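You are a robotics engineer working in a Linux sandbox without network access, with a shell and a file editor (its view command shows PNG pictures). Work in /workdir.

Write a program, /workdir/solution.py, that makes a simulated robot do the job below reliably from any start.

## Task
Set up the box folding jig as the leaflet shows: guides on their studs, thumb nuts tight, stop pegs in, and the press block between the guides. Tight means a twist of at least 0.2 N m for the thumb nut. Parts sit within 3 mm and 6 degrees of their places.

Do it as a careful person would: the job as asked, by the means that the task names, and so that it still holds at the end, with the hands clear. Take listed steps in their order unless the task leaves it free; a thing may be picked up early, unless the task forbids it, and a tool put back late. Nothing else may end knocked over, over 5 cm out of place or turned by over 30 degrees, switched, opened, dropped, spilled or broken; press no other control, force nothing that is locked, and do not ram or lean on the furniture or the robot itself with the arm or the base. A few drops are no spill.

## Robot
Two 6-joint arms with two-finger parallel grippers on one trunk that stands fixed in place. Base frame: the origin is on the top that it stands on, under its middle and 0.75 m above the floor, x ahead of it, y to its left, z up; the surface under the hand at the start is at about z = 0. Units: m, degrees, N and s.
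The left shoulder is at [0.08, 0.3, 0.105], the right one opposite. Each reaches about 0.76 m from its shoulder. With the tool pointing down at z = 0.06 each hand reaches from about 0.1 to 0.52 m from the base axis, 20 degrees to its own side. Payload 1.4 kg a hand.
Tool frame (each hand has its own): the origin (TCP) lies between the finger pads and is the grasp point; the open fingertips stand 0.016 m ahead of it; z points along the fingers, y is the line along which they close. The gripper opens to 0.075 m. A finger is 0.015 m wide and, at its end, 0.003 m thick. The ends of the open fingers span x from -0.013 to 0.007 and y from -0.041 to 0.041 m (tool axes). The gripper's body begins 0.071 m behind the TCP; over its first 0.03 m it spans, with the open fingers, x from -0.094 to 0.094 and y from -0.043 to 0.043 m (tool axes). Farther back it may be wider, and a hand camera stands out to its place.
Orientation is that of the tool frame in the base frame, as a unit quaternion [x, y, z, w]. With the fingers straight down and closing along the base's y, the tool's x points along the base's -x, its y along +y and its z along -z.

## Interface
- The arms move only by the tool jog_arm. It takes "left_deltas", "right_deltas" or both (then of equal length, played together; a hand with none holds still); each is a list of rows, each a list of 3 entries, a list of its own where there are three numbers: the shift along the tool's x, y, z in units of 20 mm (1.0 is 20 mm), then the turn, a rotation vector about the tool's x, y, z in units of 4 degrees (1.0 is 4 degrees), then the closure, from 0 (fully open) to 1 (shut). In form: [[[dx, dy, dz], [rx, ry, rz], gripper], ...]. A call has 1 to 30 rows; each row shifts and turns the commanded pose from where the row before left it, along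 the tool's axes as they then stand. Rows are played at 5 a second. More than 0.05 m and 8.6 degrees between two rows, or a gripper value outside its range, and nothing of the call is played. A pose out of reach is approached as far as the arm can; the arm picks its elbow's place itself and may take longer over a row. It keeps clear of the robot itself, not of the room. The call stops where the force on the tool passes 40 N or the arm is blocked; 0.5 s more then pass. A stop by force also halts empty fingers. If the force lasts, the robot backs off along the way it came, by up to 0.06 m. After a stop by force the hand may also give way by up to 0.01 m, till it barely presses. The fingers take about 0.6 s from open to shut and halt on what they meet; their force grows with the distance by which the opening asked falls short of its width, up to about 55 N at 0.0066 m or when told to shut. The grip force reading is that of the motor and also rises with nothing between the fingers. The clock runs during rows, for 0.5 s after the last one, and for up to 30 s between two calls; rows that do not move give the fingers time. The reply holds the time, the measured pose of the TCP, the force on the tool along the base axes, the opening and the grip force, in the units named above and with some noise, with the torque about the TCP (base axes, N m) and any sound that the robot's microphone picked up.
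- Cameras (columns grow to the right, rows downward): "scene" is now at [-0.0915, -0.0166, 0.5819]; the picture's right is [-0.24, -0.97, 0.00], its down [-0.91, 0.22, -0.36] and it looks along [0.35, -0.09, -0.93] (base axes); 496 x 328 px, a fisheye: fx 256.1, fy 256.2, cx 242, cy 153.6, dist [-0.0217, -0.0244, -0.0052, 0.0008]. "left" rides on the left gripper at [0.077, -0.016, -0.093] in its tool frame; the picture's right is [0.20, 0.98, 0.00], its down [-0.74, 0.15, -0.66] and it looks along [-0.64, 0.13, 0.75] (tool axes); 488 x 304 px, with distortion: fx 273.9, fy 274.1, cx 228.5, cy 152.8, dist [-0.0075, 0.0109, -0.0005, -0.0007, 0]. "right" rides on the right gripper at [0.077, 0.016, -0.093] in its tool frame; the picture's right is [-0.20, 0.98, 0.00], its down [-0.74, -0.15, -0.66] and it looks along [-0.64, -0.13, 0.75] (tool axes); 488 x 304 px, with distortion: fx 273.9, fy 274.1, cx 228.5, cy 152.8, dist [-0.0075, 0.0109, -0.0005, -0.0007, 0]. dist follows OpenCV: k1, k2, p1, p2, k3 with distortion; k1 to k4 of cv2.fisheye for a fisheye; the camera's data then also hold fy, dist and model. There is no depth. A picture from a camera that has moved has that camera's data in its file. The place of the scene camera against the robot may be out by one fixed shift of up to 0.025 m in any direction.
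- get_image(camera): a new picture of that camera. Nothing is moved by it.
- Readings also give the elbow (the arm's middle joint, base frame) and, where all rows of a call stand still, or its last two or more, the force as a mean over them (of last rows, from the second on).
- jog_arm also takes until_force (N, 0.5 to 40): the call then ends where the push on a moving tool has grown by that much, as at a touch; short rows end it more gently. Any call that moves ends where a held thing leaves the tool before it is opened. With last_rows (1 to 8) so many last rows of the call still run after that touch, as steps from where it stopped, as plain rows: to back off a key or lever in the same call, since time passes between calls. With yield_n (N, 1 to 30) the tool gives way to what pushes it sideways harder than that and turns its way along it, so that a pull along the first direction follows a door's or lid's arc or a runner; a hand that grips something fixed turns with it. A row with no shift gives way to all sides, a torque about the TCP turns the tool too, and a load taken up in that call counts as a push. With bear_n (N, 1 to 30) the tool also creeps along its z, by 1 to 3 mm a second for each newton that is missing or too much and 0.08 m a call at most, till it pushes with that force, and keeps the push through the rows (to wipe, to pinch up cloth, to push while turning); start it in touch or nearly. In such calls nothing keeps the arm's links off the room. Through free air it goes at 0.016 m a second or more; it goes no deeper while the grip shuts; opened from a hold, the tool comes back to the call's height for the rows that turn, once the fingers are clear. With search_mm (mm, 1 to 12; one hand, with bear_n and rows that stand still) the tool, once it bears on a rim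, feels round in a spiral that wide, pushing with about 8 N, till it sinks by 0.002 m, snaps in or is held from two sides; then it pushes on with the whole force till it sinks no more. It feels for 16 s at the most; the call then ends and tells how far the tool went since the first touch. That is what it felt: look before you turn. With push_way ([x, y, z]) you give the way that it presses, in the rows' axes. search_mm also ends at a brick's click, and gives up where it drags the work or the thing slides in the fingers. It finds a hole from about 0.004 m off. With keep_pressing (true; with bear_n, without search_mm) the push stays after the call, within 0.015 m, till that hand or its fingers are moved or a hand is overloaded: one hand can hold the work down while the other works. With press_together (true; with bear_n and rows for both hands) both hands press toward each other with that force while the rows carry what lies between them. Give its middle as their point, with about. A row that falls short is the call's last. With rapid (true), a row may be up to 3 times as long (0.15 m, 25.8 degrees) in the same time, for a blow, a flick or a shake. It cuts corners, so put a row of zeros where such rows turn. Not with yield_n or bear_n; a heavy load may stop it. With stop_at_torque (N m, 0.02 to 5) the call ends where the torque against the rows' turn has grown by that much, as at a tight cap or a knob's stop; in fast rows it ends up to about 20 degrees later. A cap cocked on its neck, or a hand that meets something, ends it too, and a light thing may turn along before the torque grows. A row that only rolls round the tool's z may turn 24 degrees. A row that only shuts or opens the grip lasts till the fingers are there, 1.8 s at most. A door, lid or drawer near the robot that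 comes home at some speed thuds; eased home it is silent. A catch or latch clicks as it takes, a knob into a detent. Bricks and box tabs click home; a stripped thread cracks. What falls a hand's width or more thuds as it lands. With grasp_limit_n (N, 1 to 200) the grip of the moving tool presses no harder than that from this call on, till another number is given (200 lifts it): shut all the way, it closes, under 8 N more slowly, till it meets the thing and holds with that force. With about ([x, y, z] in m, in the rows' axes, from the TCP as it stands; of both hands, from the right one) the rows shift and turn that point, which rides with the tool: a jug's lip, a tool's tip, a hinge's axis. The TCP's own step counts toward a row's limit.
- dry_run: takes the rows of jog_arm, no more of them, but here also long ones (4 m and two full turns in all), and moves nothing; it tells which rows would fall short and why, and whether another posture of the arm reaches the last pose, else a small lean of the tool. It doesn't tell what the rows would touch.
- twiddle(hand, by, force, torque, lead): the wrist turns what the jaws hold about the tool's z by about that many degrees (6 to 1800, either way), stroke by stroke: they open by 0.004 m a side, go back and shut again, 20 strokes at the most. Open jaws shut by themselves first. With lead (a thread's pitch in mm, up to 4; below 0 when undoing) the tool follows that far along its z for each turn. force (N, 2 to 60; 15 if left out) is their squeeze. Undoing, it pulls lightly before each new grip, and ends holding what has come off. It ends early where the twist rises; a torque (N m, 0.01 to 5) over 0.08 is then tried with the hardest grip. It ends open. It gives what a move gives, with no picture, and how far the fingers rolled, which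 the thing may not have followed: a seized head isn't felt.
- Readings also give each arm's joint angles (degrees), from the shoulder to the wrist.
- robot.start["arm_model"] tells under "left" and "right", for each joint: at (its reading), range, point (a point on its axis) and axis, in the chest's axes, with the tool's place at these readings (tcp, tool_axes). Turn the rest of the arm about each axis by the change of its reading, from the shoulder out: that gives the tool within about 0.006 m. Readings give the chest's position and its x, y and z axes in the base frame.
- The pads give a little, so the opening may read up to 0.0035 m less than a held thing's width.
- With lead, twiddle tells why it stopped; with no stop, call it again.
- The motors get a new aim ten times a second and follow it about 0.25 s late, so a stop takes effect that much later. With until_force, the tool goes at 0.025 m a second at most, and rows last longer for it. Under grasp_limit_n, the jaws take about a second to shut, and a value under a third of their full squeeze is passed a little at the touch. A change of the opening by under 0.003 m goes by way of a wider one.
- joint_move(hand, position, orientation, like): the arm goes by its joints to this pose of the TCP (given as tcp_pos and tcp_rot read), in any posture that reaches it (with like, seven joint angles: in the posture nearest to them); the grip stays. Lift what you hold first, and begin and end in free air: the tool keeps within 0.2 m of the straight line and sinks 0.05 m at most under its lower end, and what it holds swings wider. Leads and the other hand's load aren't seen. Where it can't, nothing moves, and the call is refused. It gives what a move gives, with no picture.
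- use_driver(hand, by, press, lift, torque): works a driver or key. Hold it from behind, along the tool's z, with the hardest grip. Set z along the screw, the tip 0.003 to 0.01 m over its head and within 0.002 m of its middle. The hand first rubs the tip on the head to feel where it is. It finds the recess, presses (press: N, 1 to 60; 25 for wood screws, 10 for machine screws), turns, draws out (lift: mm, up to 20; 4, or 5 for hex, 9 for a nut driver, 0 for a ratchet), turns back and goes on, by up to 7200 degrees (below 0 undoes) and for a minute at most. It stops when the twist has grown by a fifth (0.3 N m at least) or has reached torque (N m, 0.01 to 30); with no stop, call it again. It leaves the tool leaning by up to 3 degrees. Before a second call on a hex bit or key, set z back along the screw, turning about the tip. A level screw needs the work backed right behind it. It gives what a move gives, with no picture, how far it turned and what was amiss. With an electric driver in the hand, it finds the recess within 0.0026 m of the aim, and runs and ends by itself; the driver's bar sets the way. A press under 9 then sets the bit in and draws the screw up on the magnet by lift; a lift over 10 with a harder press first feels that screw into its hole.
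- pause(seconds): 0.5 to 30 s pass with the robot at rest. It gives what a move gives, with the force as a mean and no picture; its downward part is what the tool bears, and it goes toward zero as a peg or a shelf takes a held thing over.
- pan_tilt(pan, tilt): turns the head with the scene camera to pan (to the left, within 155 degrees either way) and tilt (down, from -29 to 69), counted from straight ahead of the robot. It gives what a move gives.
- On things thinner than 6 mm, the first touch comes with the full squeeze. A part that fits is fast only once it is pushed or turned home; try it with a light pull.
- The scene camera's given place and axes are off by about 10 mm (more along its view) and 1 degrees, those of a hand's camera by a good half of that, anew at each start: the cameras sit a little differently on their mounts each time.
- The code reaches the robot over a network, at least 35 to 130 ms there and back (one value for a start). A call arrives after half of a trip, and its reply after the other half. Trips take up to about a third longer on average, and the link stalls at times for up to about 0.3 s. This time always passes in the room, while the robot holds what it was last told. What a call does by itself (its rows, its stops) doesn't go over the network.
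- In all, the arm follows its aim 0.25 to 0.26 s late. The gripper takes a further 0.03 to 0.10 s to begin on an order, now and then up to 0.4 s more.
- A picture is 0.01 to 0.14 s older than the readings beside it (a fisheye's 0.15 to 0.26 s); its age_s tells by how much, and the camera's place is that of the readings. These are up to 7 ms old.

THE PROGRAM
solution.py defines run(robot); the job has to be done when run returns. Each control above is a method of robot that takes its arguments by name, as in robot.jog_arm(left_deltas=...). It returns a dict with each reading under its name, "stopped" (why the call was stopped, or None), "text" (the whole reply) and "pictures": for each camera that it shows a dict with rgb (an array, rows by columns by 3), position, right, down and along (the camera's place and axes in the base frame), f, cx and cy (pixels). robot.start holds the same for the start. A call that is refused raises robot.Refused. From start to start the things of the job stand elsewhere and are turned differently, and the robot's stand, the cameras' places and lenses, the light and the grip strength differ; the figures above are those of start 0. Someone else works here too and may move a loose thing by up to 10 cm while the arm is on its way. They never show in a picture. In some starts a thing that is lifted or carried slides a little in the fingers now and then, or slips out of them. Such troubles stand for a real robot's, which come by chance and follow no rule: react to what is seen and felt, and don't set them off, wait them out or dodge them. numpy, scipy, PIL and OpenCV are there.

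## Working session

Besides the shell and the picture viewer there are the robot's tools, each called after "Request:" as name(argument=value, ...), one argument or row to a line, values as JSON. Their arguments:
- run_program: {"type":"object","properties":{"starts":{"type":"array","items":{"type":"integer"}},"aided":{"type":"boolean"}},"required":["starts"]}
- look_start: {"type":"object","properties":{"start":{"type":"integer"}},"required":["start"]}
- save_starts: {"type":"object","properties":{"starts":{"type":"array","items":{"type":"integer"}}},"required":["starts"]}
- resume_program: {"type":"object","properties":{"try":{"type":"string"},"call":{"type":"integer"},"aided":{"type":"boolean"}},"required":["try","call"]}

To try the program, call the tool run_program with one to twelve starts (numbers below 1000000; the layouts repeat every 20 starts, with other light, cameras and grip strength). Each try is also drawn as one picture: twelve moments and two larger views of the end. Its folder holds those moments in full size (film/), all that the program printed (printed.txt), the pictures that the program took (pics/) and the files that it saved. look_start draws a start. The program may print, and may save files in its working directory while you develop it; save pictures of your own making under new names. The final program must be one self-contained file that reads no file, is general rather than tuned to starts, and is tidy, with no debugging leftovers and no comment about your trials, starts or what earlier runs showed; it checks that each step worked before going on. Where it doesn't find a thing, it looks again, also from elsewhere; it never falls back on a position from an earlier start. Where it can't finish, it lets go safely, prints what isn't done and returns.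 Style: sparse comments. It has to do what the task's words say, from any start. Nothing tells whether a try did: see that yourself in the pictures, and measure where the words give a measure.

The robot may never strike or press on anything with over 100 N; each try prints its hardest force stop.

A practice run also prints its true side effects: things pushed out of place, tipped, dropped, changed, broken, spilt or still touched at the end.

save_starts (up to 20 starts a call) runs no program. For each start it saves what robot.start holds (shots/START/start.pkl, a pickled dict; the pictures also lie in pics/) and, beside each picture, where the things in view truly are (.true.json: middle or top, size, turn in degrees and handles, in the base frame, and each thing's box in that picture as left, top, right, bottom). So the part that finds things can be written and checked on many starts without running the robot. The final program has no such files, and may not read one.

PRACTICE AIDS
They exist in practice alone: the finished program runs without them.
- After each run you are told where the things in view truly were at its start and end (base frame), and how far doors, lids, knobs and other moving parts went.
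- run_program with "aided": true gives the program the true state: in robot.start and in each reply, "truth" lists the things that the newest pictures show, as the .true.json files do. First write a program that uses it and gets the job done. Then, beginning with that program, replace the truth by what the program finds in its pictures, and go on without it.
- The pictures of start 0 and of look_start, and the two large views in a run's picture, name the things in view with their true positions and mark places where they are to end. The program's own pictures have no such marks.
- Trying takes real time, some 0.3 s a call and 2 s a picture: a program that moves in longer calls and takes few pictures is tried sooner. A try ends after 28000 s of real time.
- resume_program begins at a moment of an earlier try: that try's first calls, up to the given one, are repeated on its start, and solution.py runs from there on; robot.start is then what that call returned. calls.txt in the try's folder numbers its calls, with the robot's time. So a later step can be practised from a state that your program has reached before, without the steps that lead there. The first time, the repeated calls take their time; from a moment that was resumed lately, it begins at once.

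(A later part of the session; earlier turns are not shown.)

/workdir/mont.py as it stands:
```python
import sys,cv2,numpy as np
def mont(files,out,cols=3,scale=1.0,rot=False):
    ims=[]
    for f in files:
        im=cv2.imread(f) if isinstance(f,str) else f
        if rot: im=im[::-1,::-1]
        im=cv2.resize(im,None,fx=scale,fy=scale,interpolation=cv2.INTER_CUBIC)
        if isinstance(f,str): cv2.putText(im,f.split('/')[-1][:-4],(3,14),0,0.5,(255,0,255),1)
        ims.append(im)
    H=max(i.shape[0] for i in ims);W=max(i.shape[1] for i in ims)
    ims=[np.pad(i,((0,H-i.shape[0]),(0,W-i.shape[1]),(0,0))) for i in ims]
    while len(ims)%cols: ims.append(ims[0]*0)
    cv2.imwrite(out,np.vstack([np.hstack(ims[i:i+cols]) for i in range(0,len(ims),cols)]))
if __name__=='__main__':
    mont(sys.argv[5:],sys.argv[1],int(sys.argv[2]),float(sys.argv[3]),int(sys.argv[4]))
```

Request:
run_program(
  starts=[7,13],
  aided=true,
)

```text
start 7: the program ran to its end; ended at 354 s after 367 calls; force stops 0; side effects: none; picture: runs/006_start7/film.png
truly, at the start (base frame, m): blue guide middle [0.438, 0.255, 0.03], turned -87.0 degrees; blue guide middle [0.433, 0.363, 0.03], turned -96.0 degrees; yellow guide middle [0.308, 0.264, 0.03], turned -93.0 degrees; yellow guide middle [0.308, 0.367, 0.03], turned -83.0 degrees; stop peg middle [0.25, -0.172, 0.032], turned 90.0 degrees; stop peg middle [0.25, -0.238, 0.032], turned 90.0 degrees; wooden press block middle [0.435, -0.205, 0.041], turned -90.0 degrees; thumb nut middle [0.317, -0.132, 0.016], turned 90.0 degrees; thumb nut middle [0.317, -0.184, 0.016], turned 90.0 degrees; thumb nut middle [0.317, -0.236, 0.016], turned 90.0 degrees; thumb nut middle [0.317, -0.288, 0.016], turned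 90.0 degrees; jig plate middle [0.365, 0.055, 0.025], turned -90.0 degrees; white parts board middle [0.365, 0.055, 0.01], turned -90.0 degrees; jig leaflet middle [0.622, 0.055, 0.133], turned -90.0 degrees
truly, at the end (base frame, m): blue guide middle [0.438, 0.255, 0.03], turned -87.0 degrees; blue guide middle [0.433, 0.363, 0.03], turned -96.0 degrees; yellow guide middle [0.308, 0.264, 0.03], turned -93.0 degrees; yellow guide middle [0.308, 0.367, 0.03], turned -83.0 degrees; stop peg middle [0.25, -0.172, 0.032], turned 90.0 degrees; stop peg middle [0.25, -0.238, 0.032], turned 90.0 degrees; wooden press block middle [0.435, -0.205, 0.041], turned -90.0 degrees; thumb nut middle [0.317, -0.132, 0.016], turned 90.0 degrees; thumb nut middle [0.317, -0.184, 0.016], turned 90.0 degrees; thumb nut middle [0.317, -0.236, 0.016], turned 90.0 degrees; thumb nut middle [0.317, -0.288, 0.016], turned 90.0 degrees; jig plate middle [0.365, 0.055, 0.025], turned -90.0 degrees; white parts board middle [0.365, 0.055, 0.01], turned -90.0 degrees; jig leaflet middle [0.622, 0.055, 0.133], turned -90.0 degrees
right aim [ 0.3  -0.2   0.13] err mm [123.7 -22.3 -20.9] deg [   1.84  -11.23 -131.37] None 338.1 [3.8, 1.1, 1.1] ['right hand out of reach, approached as far as the arm can: row 5 (row 5: joint 6 at its end (1 is at the shoulder); short by 0.005 m and 6.0 degrees)']

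start 13: the program ran to its end; ended at 346 s after 367 calls; force stops 0; side effects: none; picture: runs/006_start13/film.png
truly, at the start (base frame, m): blue guide middle [0.433, 0.266, 0.03], turned -86.0 degrees; blue guide middle [0.433, 0.363, 0.03], turned -96.0 degrees; yellow guide middle [0.308, 0.264, 0.03], turned -93.0 degrees; yellow guide middle [0.308, 0.367, 0.03], turned -83.0 degrees; stop peg middle [0.25, -0.172, 0.032], turned 90.0 degrees; stop peg middle [0.25, -0.238, 0.032], turned 90.0 degrees; wooden press block middle [0.435, -0.205, 0.041], turned -90.0 degrees; thumb nut middle [0.327, -0.122, 0.016], turned -75.0 degrees; thumb nut middle [0.317, -0.184, 0.016], turned 90.0 degrees; thumb nut middle [0.317, -0.236, 0.016], turned 90.0 degrees; thumb nut middle [0.317, -0.288, 0.016], turned 90.0 degrees; jig plate middle [0.365, 0.055, 0.025], turned -90.0 degrees; white parts board middle [0.365, 0.055, 0.01], turned -90.0 degrees; jig leaflet middle [0.622, 0.055, 0.133], turned -90.0 degrees
truly, at the end (base frame, m): blue guide middle [0.433, 0.266, 0.03], turned -86.0 degrees; blue guide middle [0.433, 0.363, 0.03], turned -96.0 degrees; yellow guide middle [0.308, 0.264, 0.03], turned -93.0 degrees; yellow guide middle [0.308, 0.367, 0.03], turned -83.0 degrees; stop peg middle [0.25, -0.172, 0.032], turned 90.0 degrees; stop peg middle [0.25, -0.238, 0.032], turned 90.0 degrees; wooden press block middle [0.435, -0.205, 0.041], turned -90.0 degrees; thumb nut middle [0.327, -0.122, 0.016], turned -75.0 degrees; thumb nut middle [0.317, -0.184, 0.016], turned 90.0 degrees; thumb nut middle [0.317, -0.236, 0.016], turned 90.0 degrees; thumb nut middle [0.317, -0.288, 0.016], turned 90.0 degrees; jig plate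 middle [0.365, 0.055, 0.025], turned -90.0 degrees; white parts board middle [0.365, 0.055, 0.01], turned -90.0 degrees; jig leaflet middle [0.622, 0.055, 0.133], turned -90.0 degrees
right aim [ 0.3  -0.2   0.13] err mm [124.2 -23.4 -21.6] deg [   1.43  -11.42 -131.  ] None 330.4 [5.1, 2.3, 1.0] ['right hand out of reach, approached as far as the arm can: row 5 (row 5: joint 6 at its end (1 is at the shoulder); short by 0.005 m and 6.0 degrees)']
```

```bash
cd /workdir; python3 -c "
import pickle,cv2,numpy as np
from mont import mont
m,L=pickle.load(open('runs/006_start7/log.pkl','rb'))
P=[e for e in L if 'pic' in e]
print(len(P))
def im(i):
    a=np.ascontiguousarray(P[i]['pic']['rgb'][:,:,::-1]).copy(); cv2.putText(a,str(i),(3,14),0,0.5,(255,0,255),1); return a
mont([im(i) for i in range(0,30,2)],'/tmp/a.png',3)
mont([im(i) for i in range(30,57,2)],'/tmp/b.png',3)
mont([im(i) for i in range(90,117,2)],'/tmp/c.png',3)
mont([im(i)[20:260,100:400] for i in (57,58,59,118,119)],'/tmp/d.png',3,2)
"
```

```text
120
```

View /tmp/a.png

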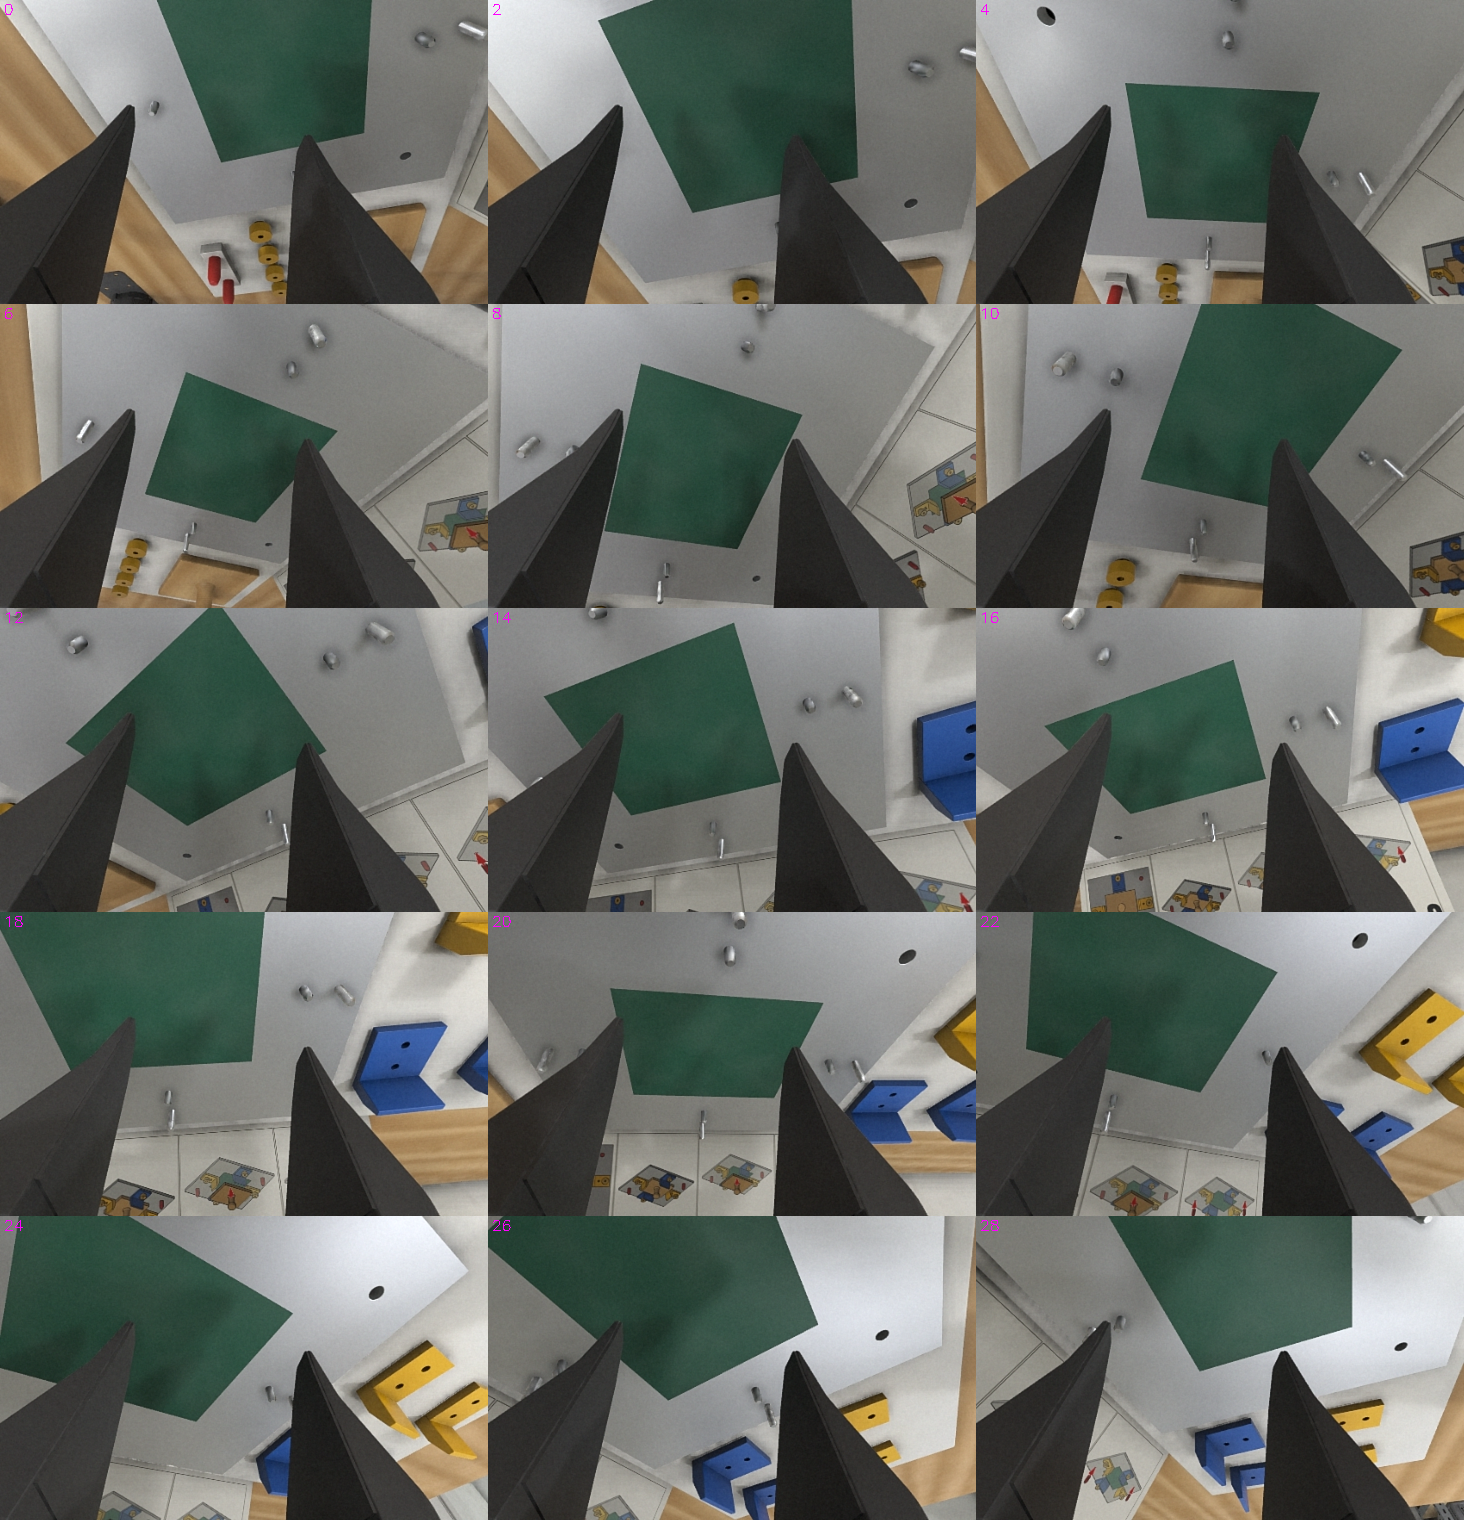

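View /tmp/b.png

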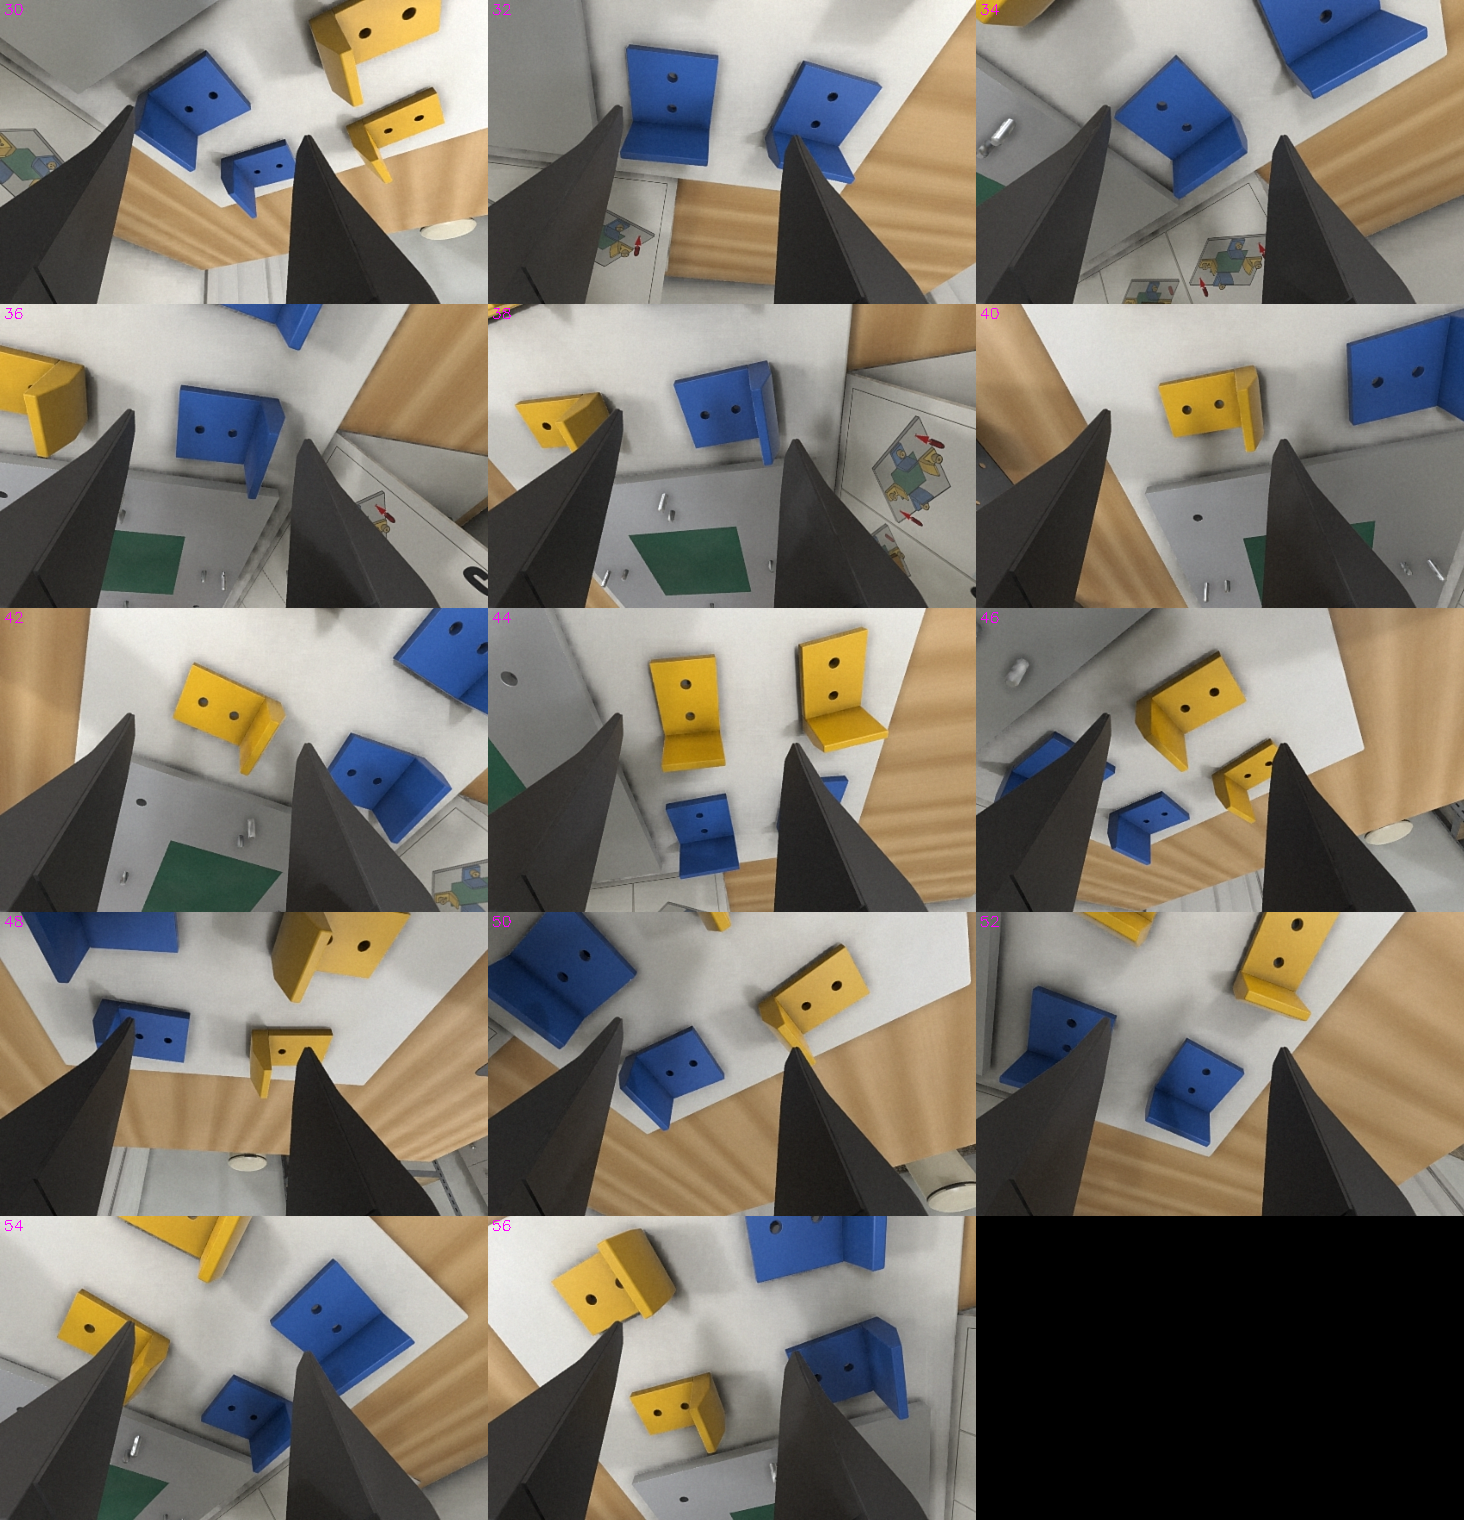

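View /tmp/c.png

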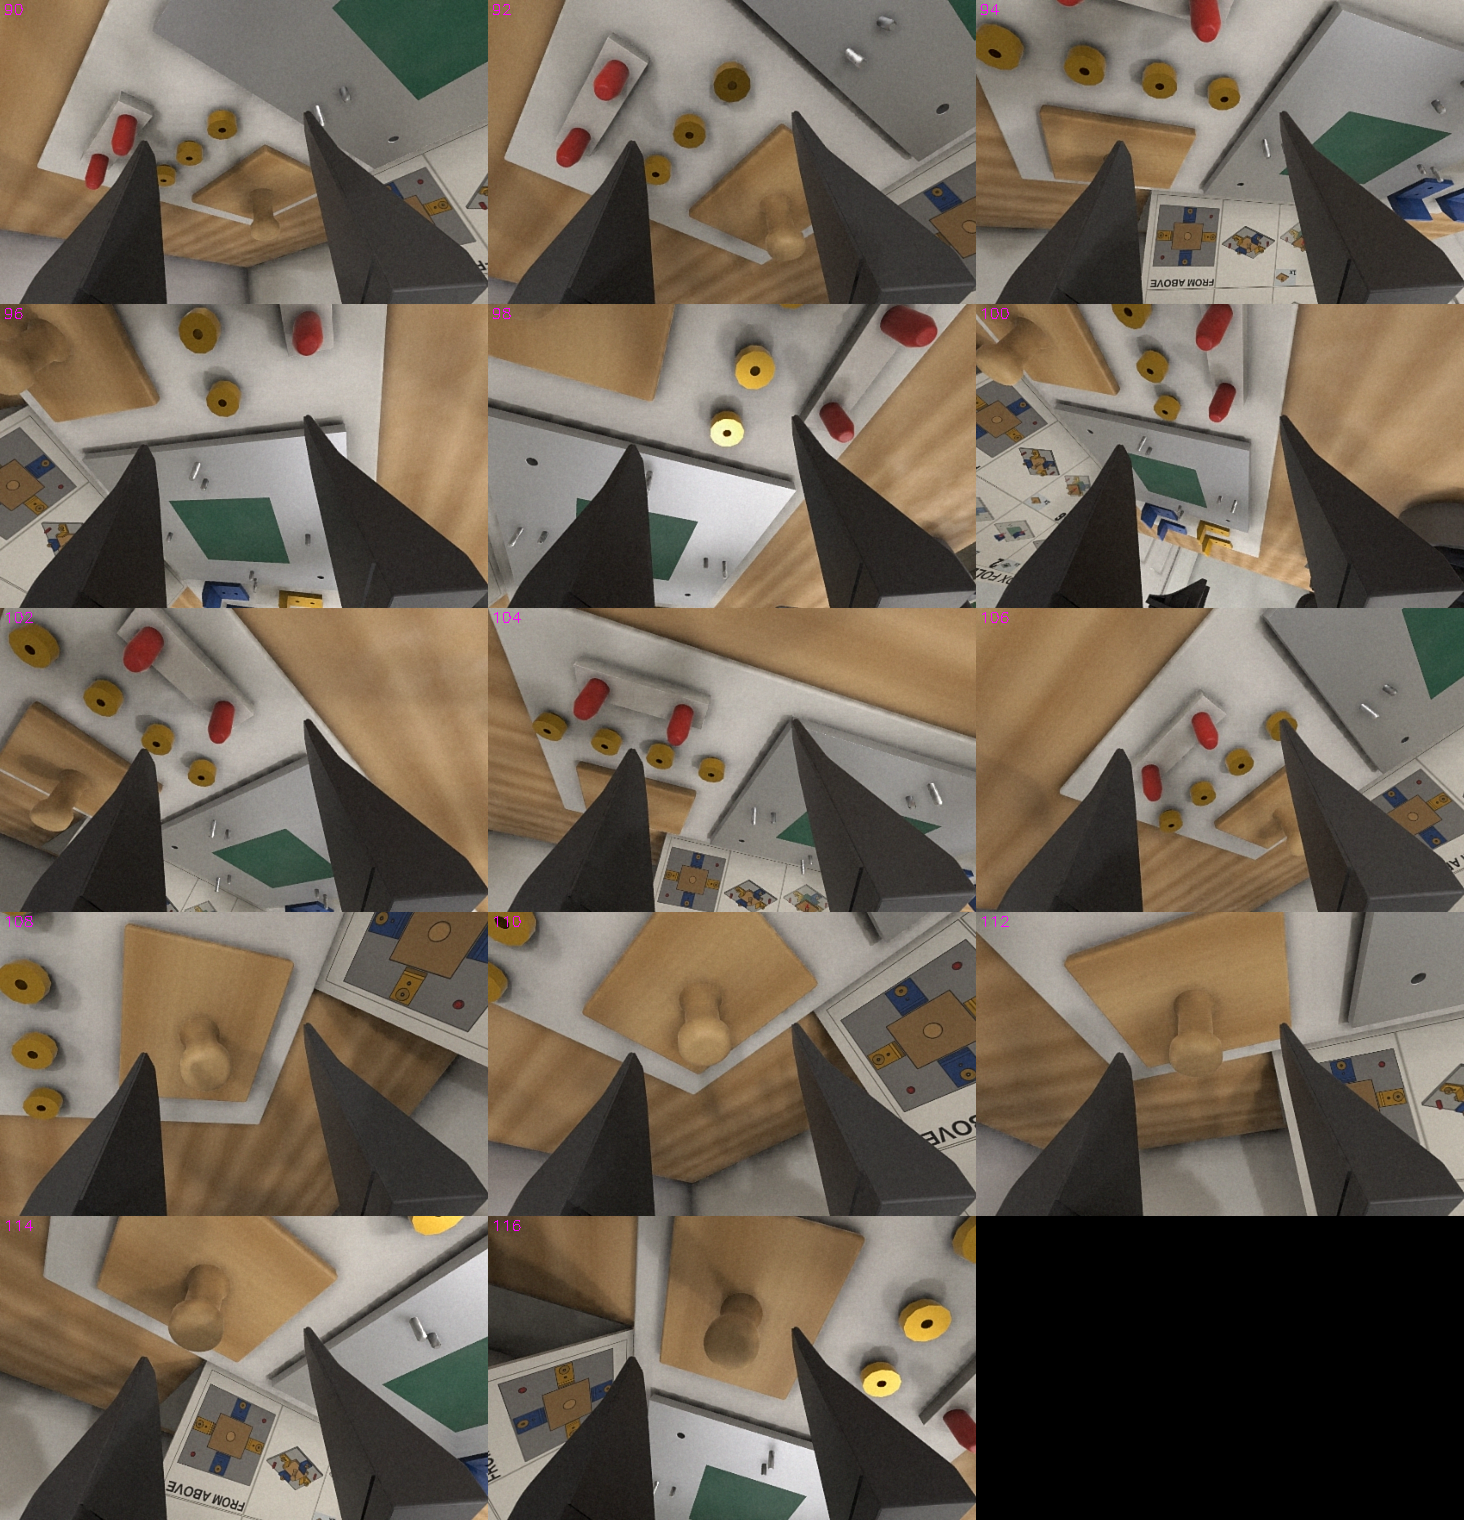

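View /tmp/d.png

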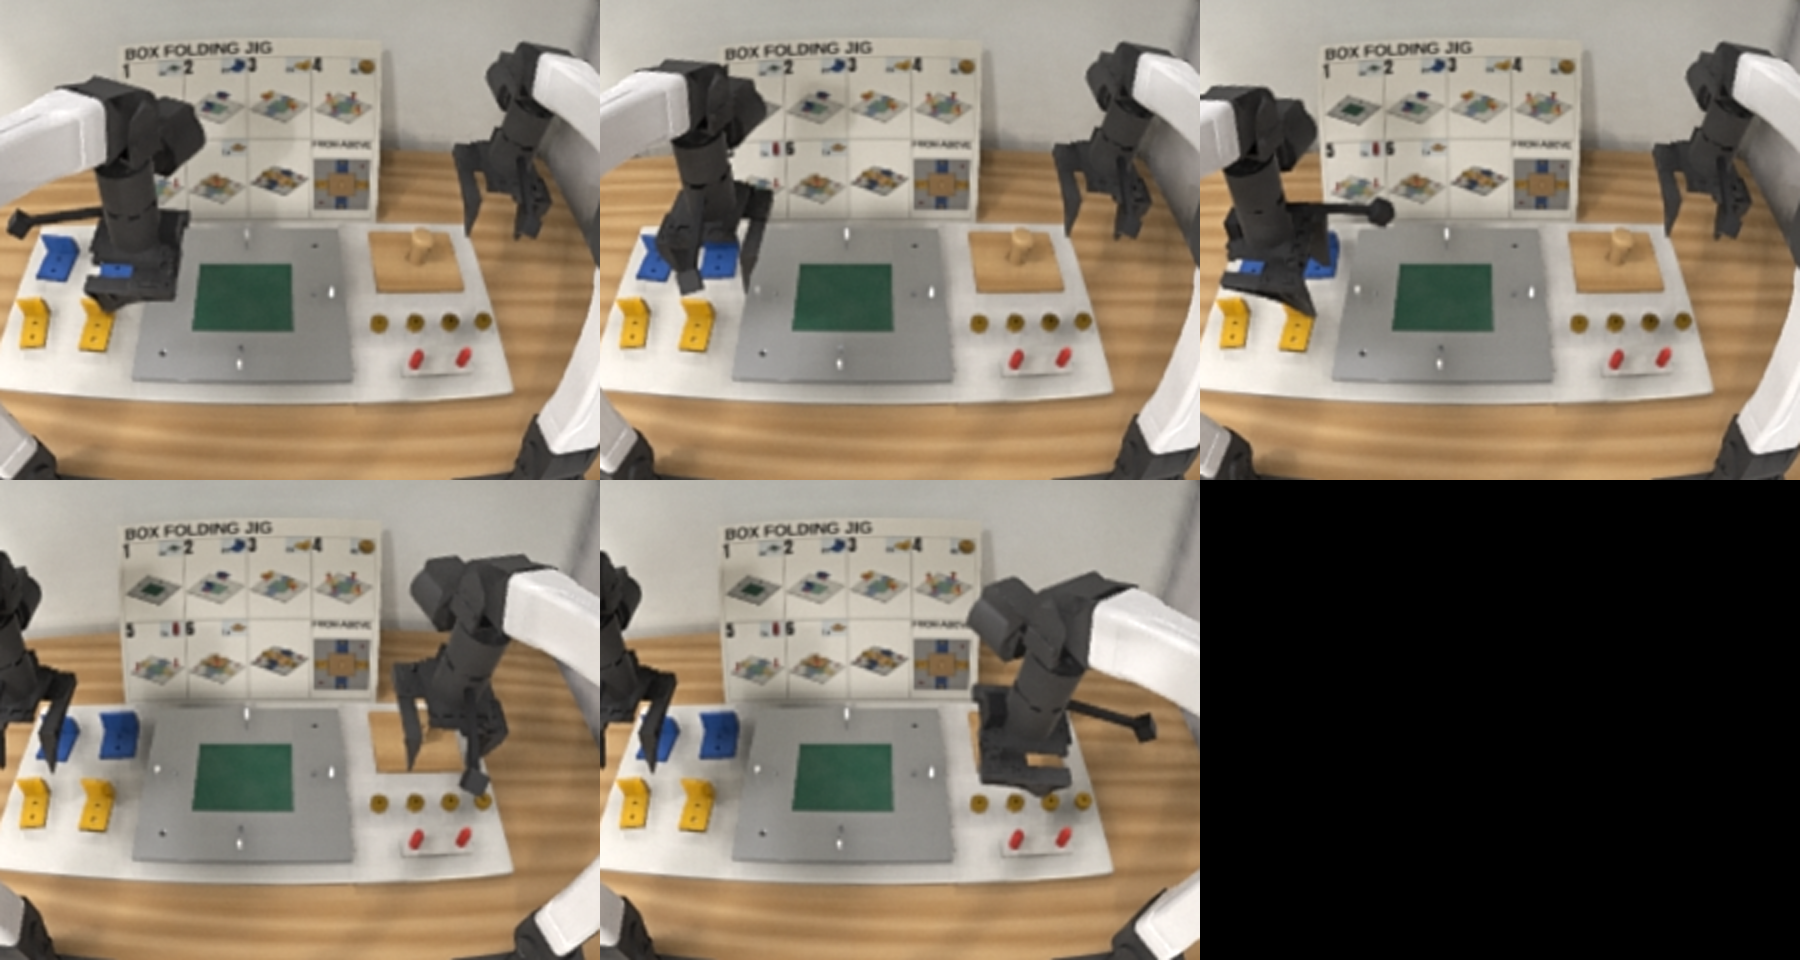

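```bash
cd /workdir; python3 -c "
import pickle,cv2,numpy as np
from mont import mont
ims=[]
for h in ('left','right'):
  acc=0
  for s in range(20):
    d=pickle.load(open(f'shots/{s}/start.pkl','rb'))
    a=d['pictures'][h]['rgb'][:,:,::-1]
    if s<3: ims.append(a.copy())
    acc=acc+a.astype(float)/20
  ims.insert(len(ims),acc.astype(np.uint8))
mont(ims,'/tmp/a.png',4,0.9)
m,L=pickle.load(open('runs/006_start7/log.pkl','rb'))
P=[e for e in L if 'pic' in e]
def im(i,x0,y0,w=120,h=100): return (255*(P[i]['pic']['rgb'][y0:y0+h,x0:x0+w,::-1]/255.)**0.7).astype(np.uint8)
mont([im(10,60,10),im(4,20,0),im(12,300,0),im(32,130,30,120,140),im(44,150,40,120,140),im(98,200,30,120,140),im(92,50,40,120,140),im(110,150,50,120,140),im(0,60,90),im(0,250,120),im(1,170,90),im(3,140,90)],'/tmp/b.png',4,3.5)
"
```

```text
(no output)
```

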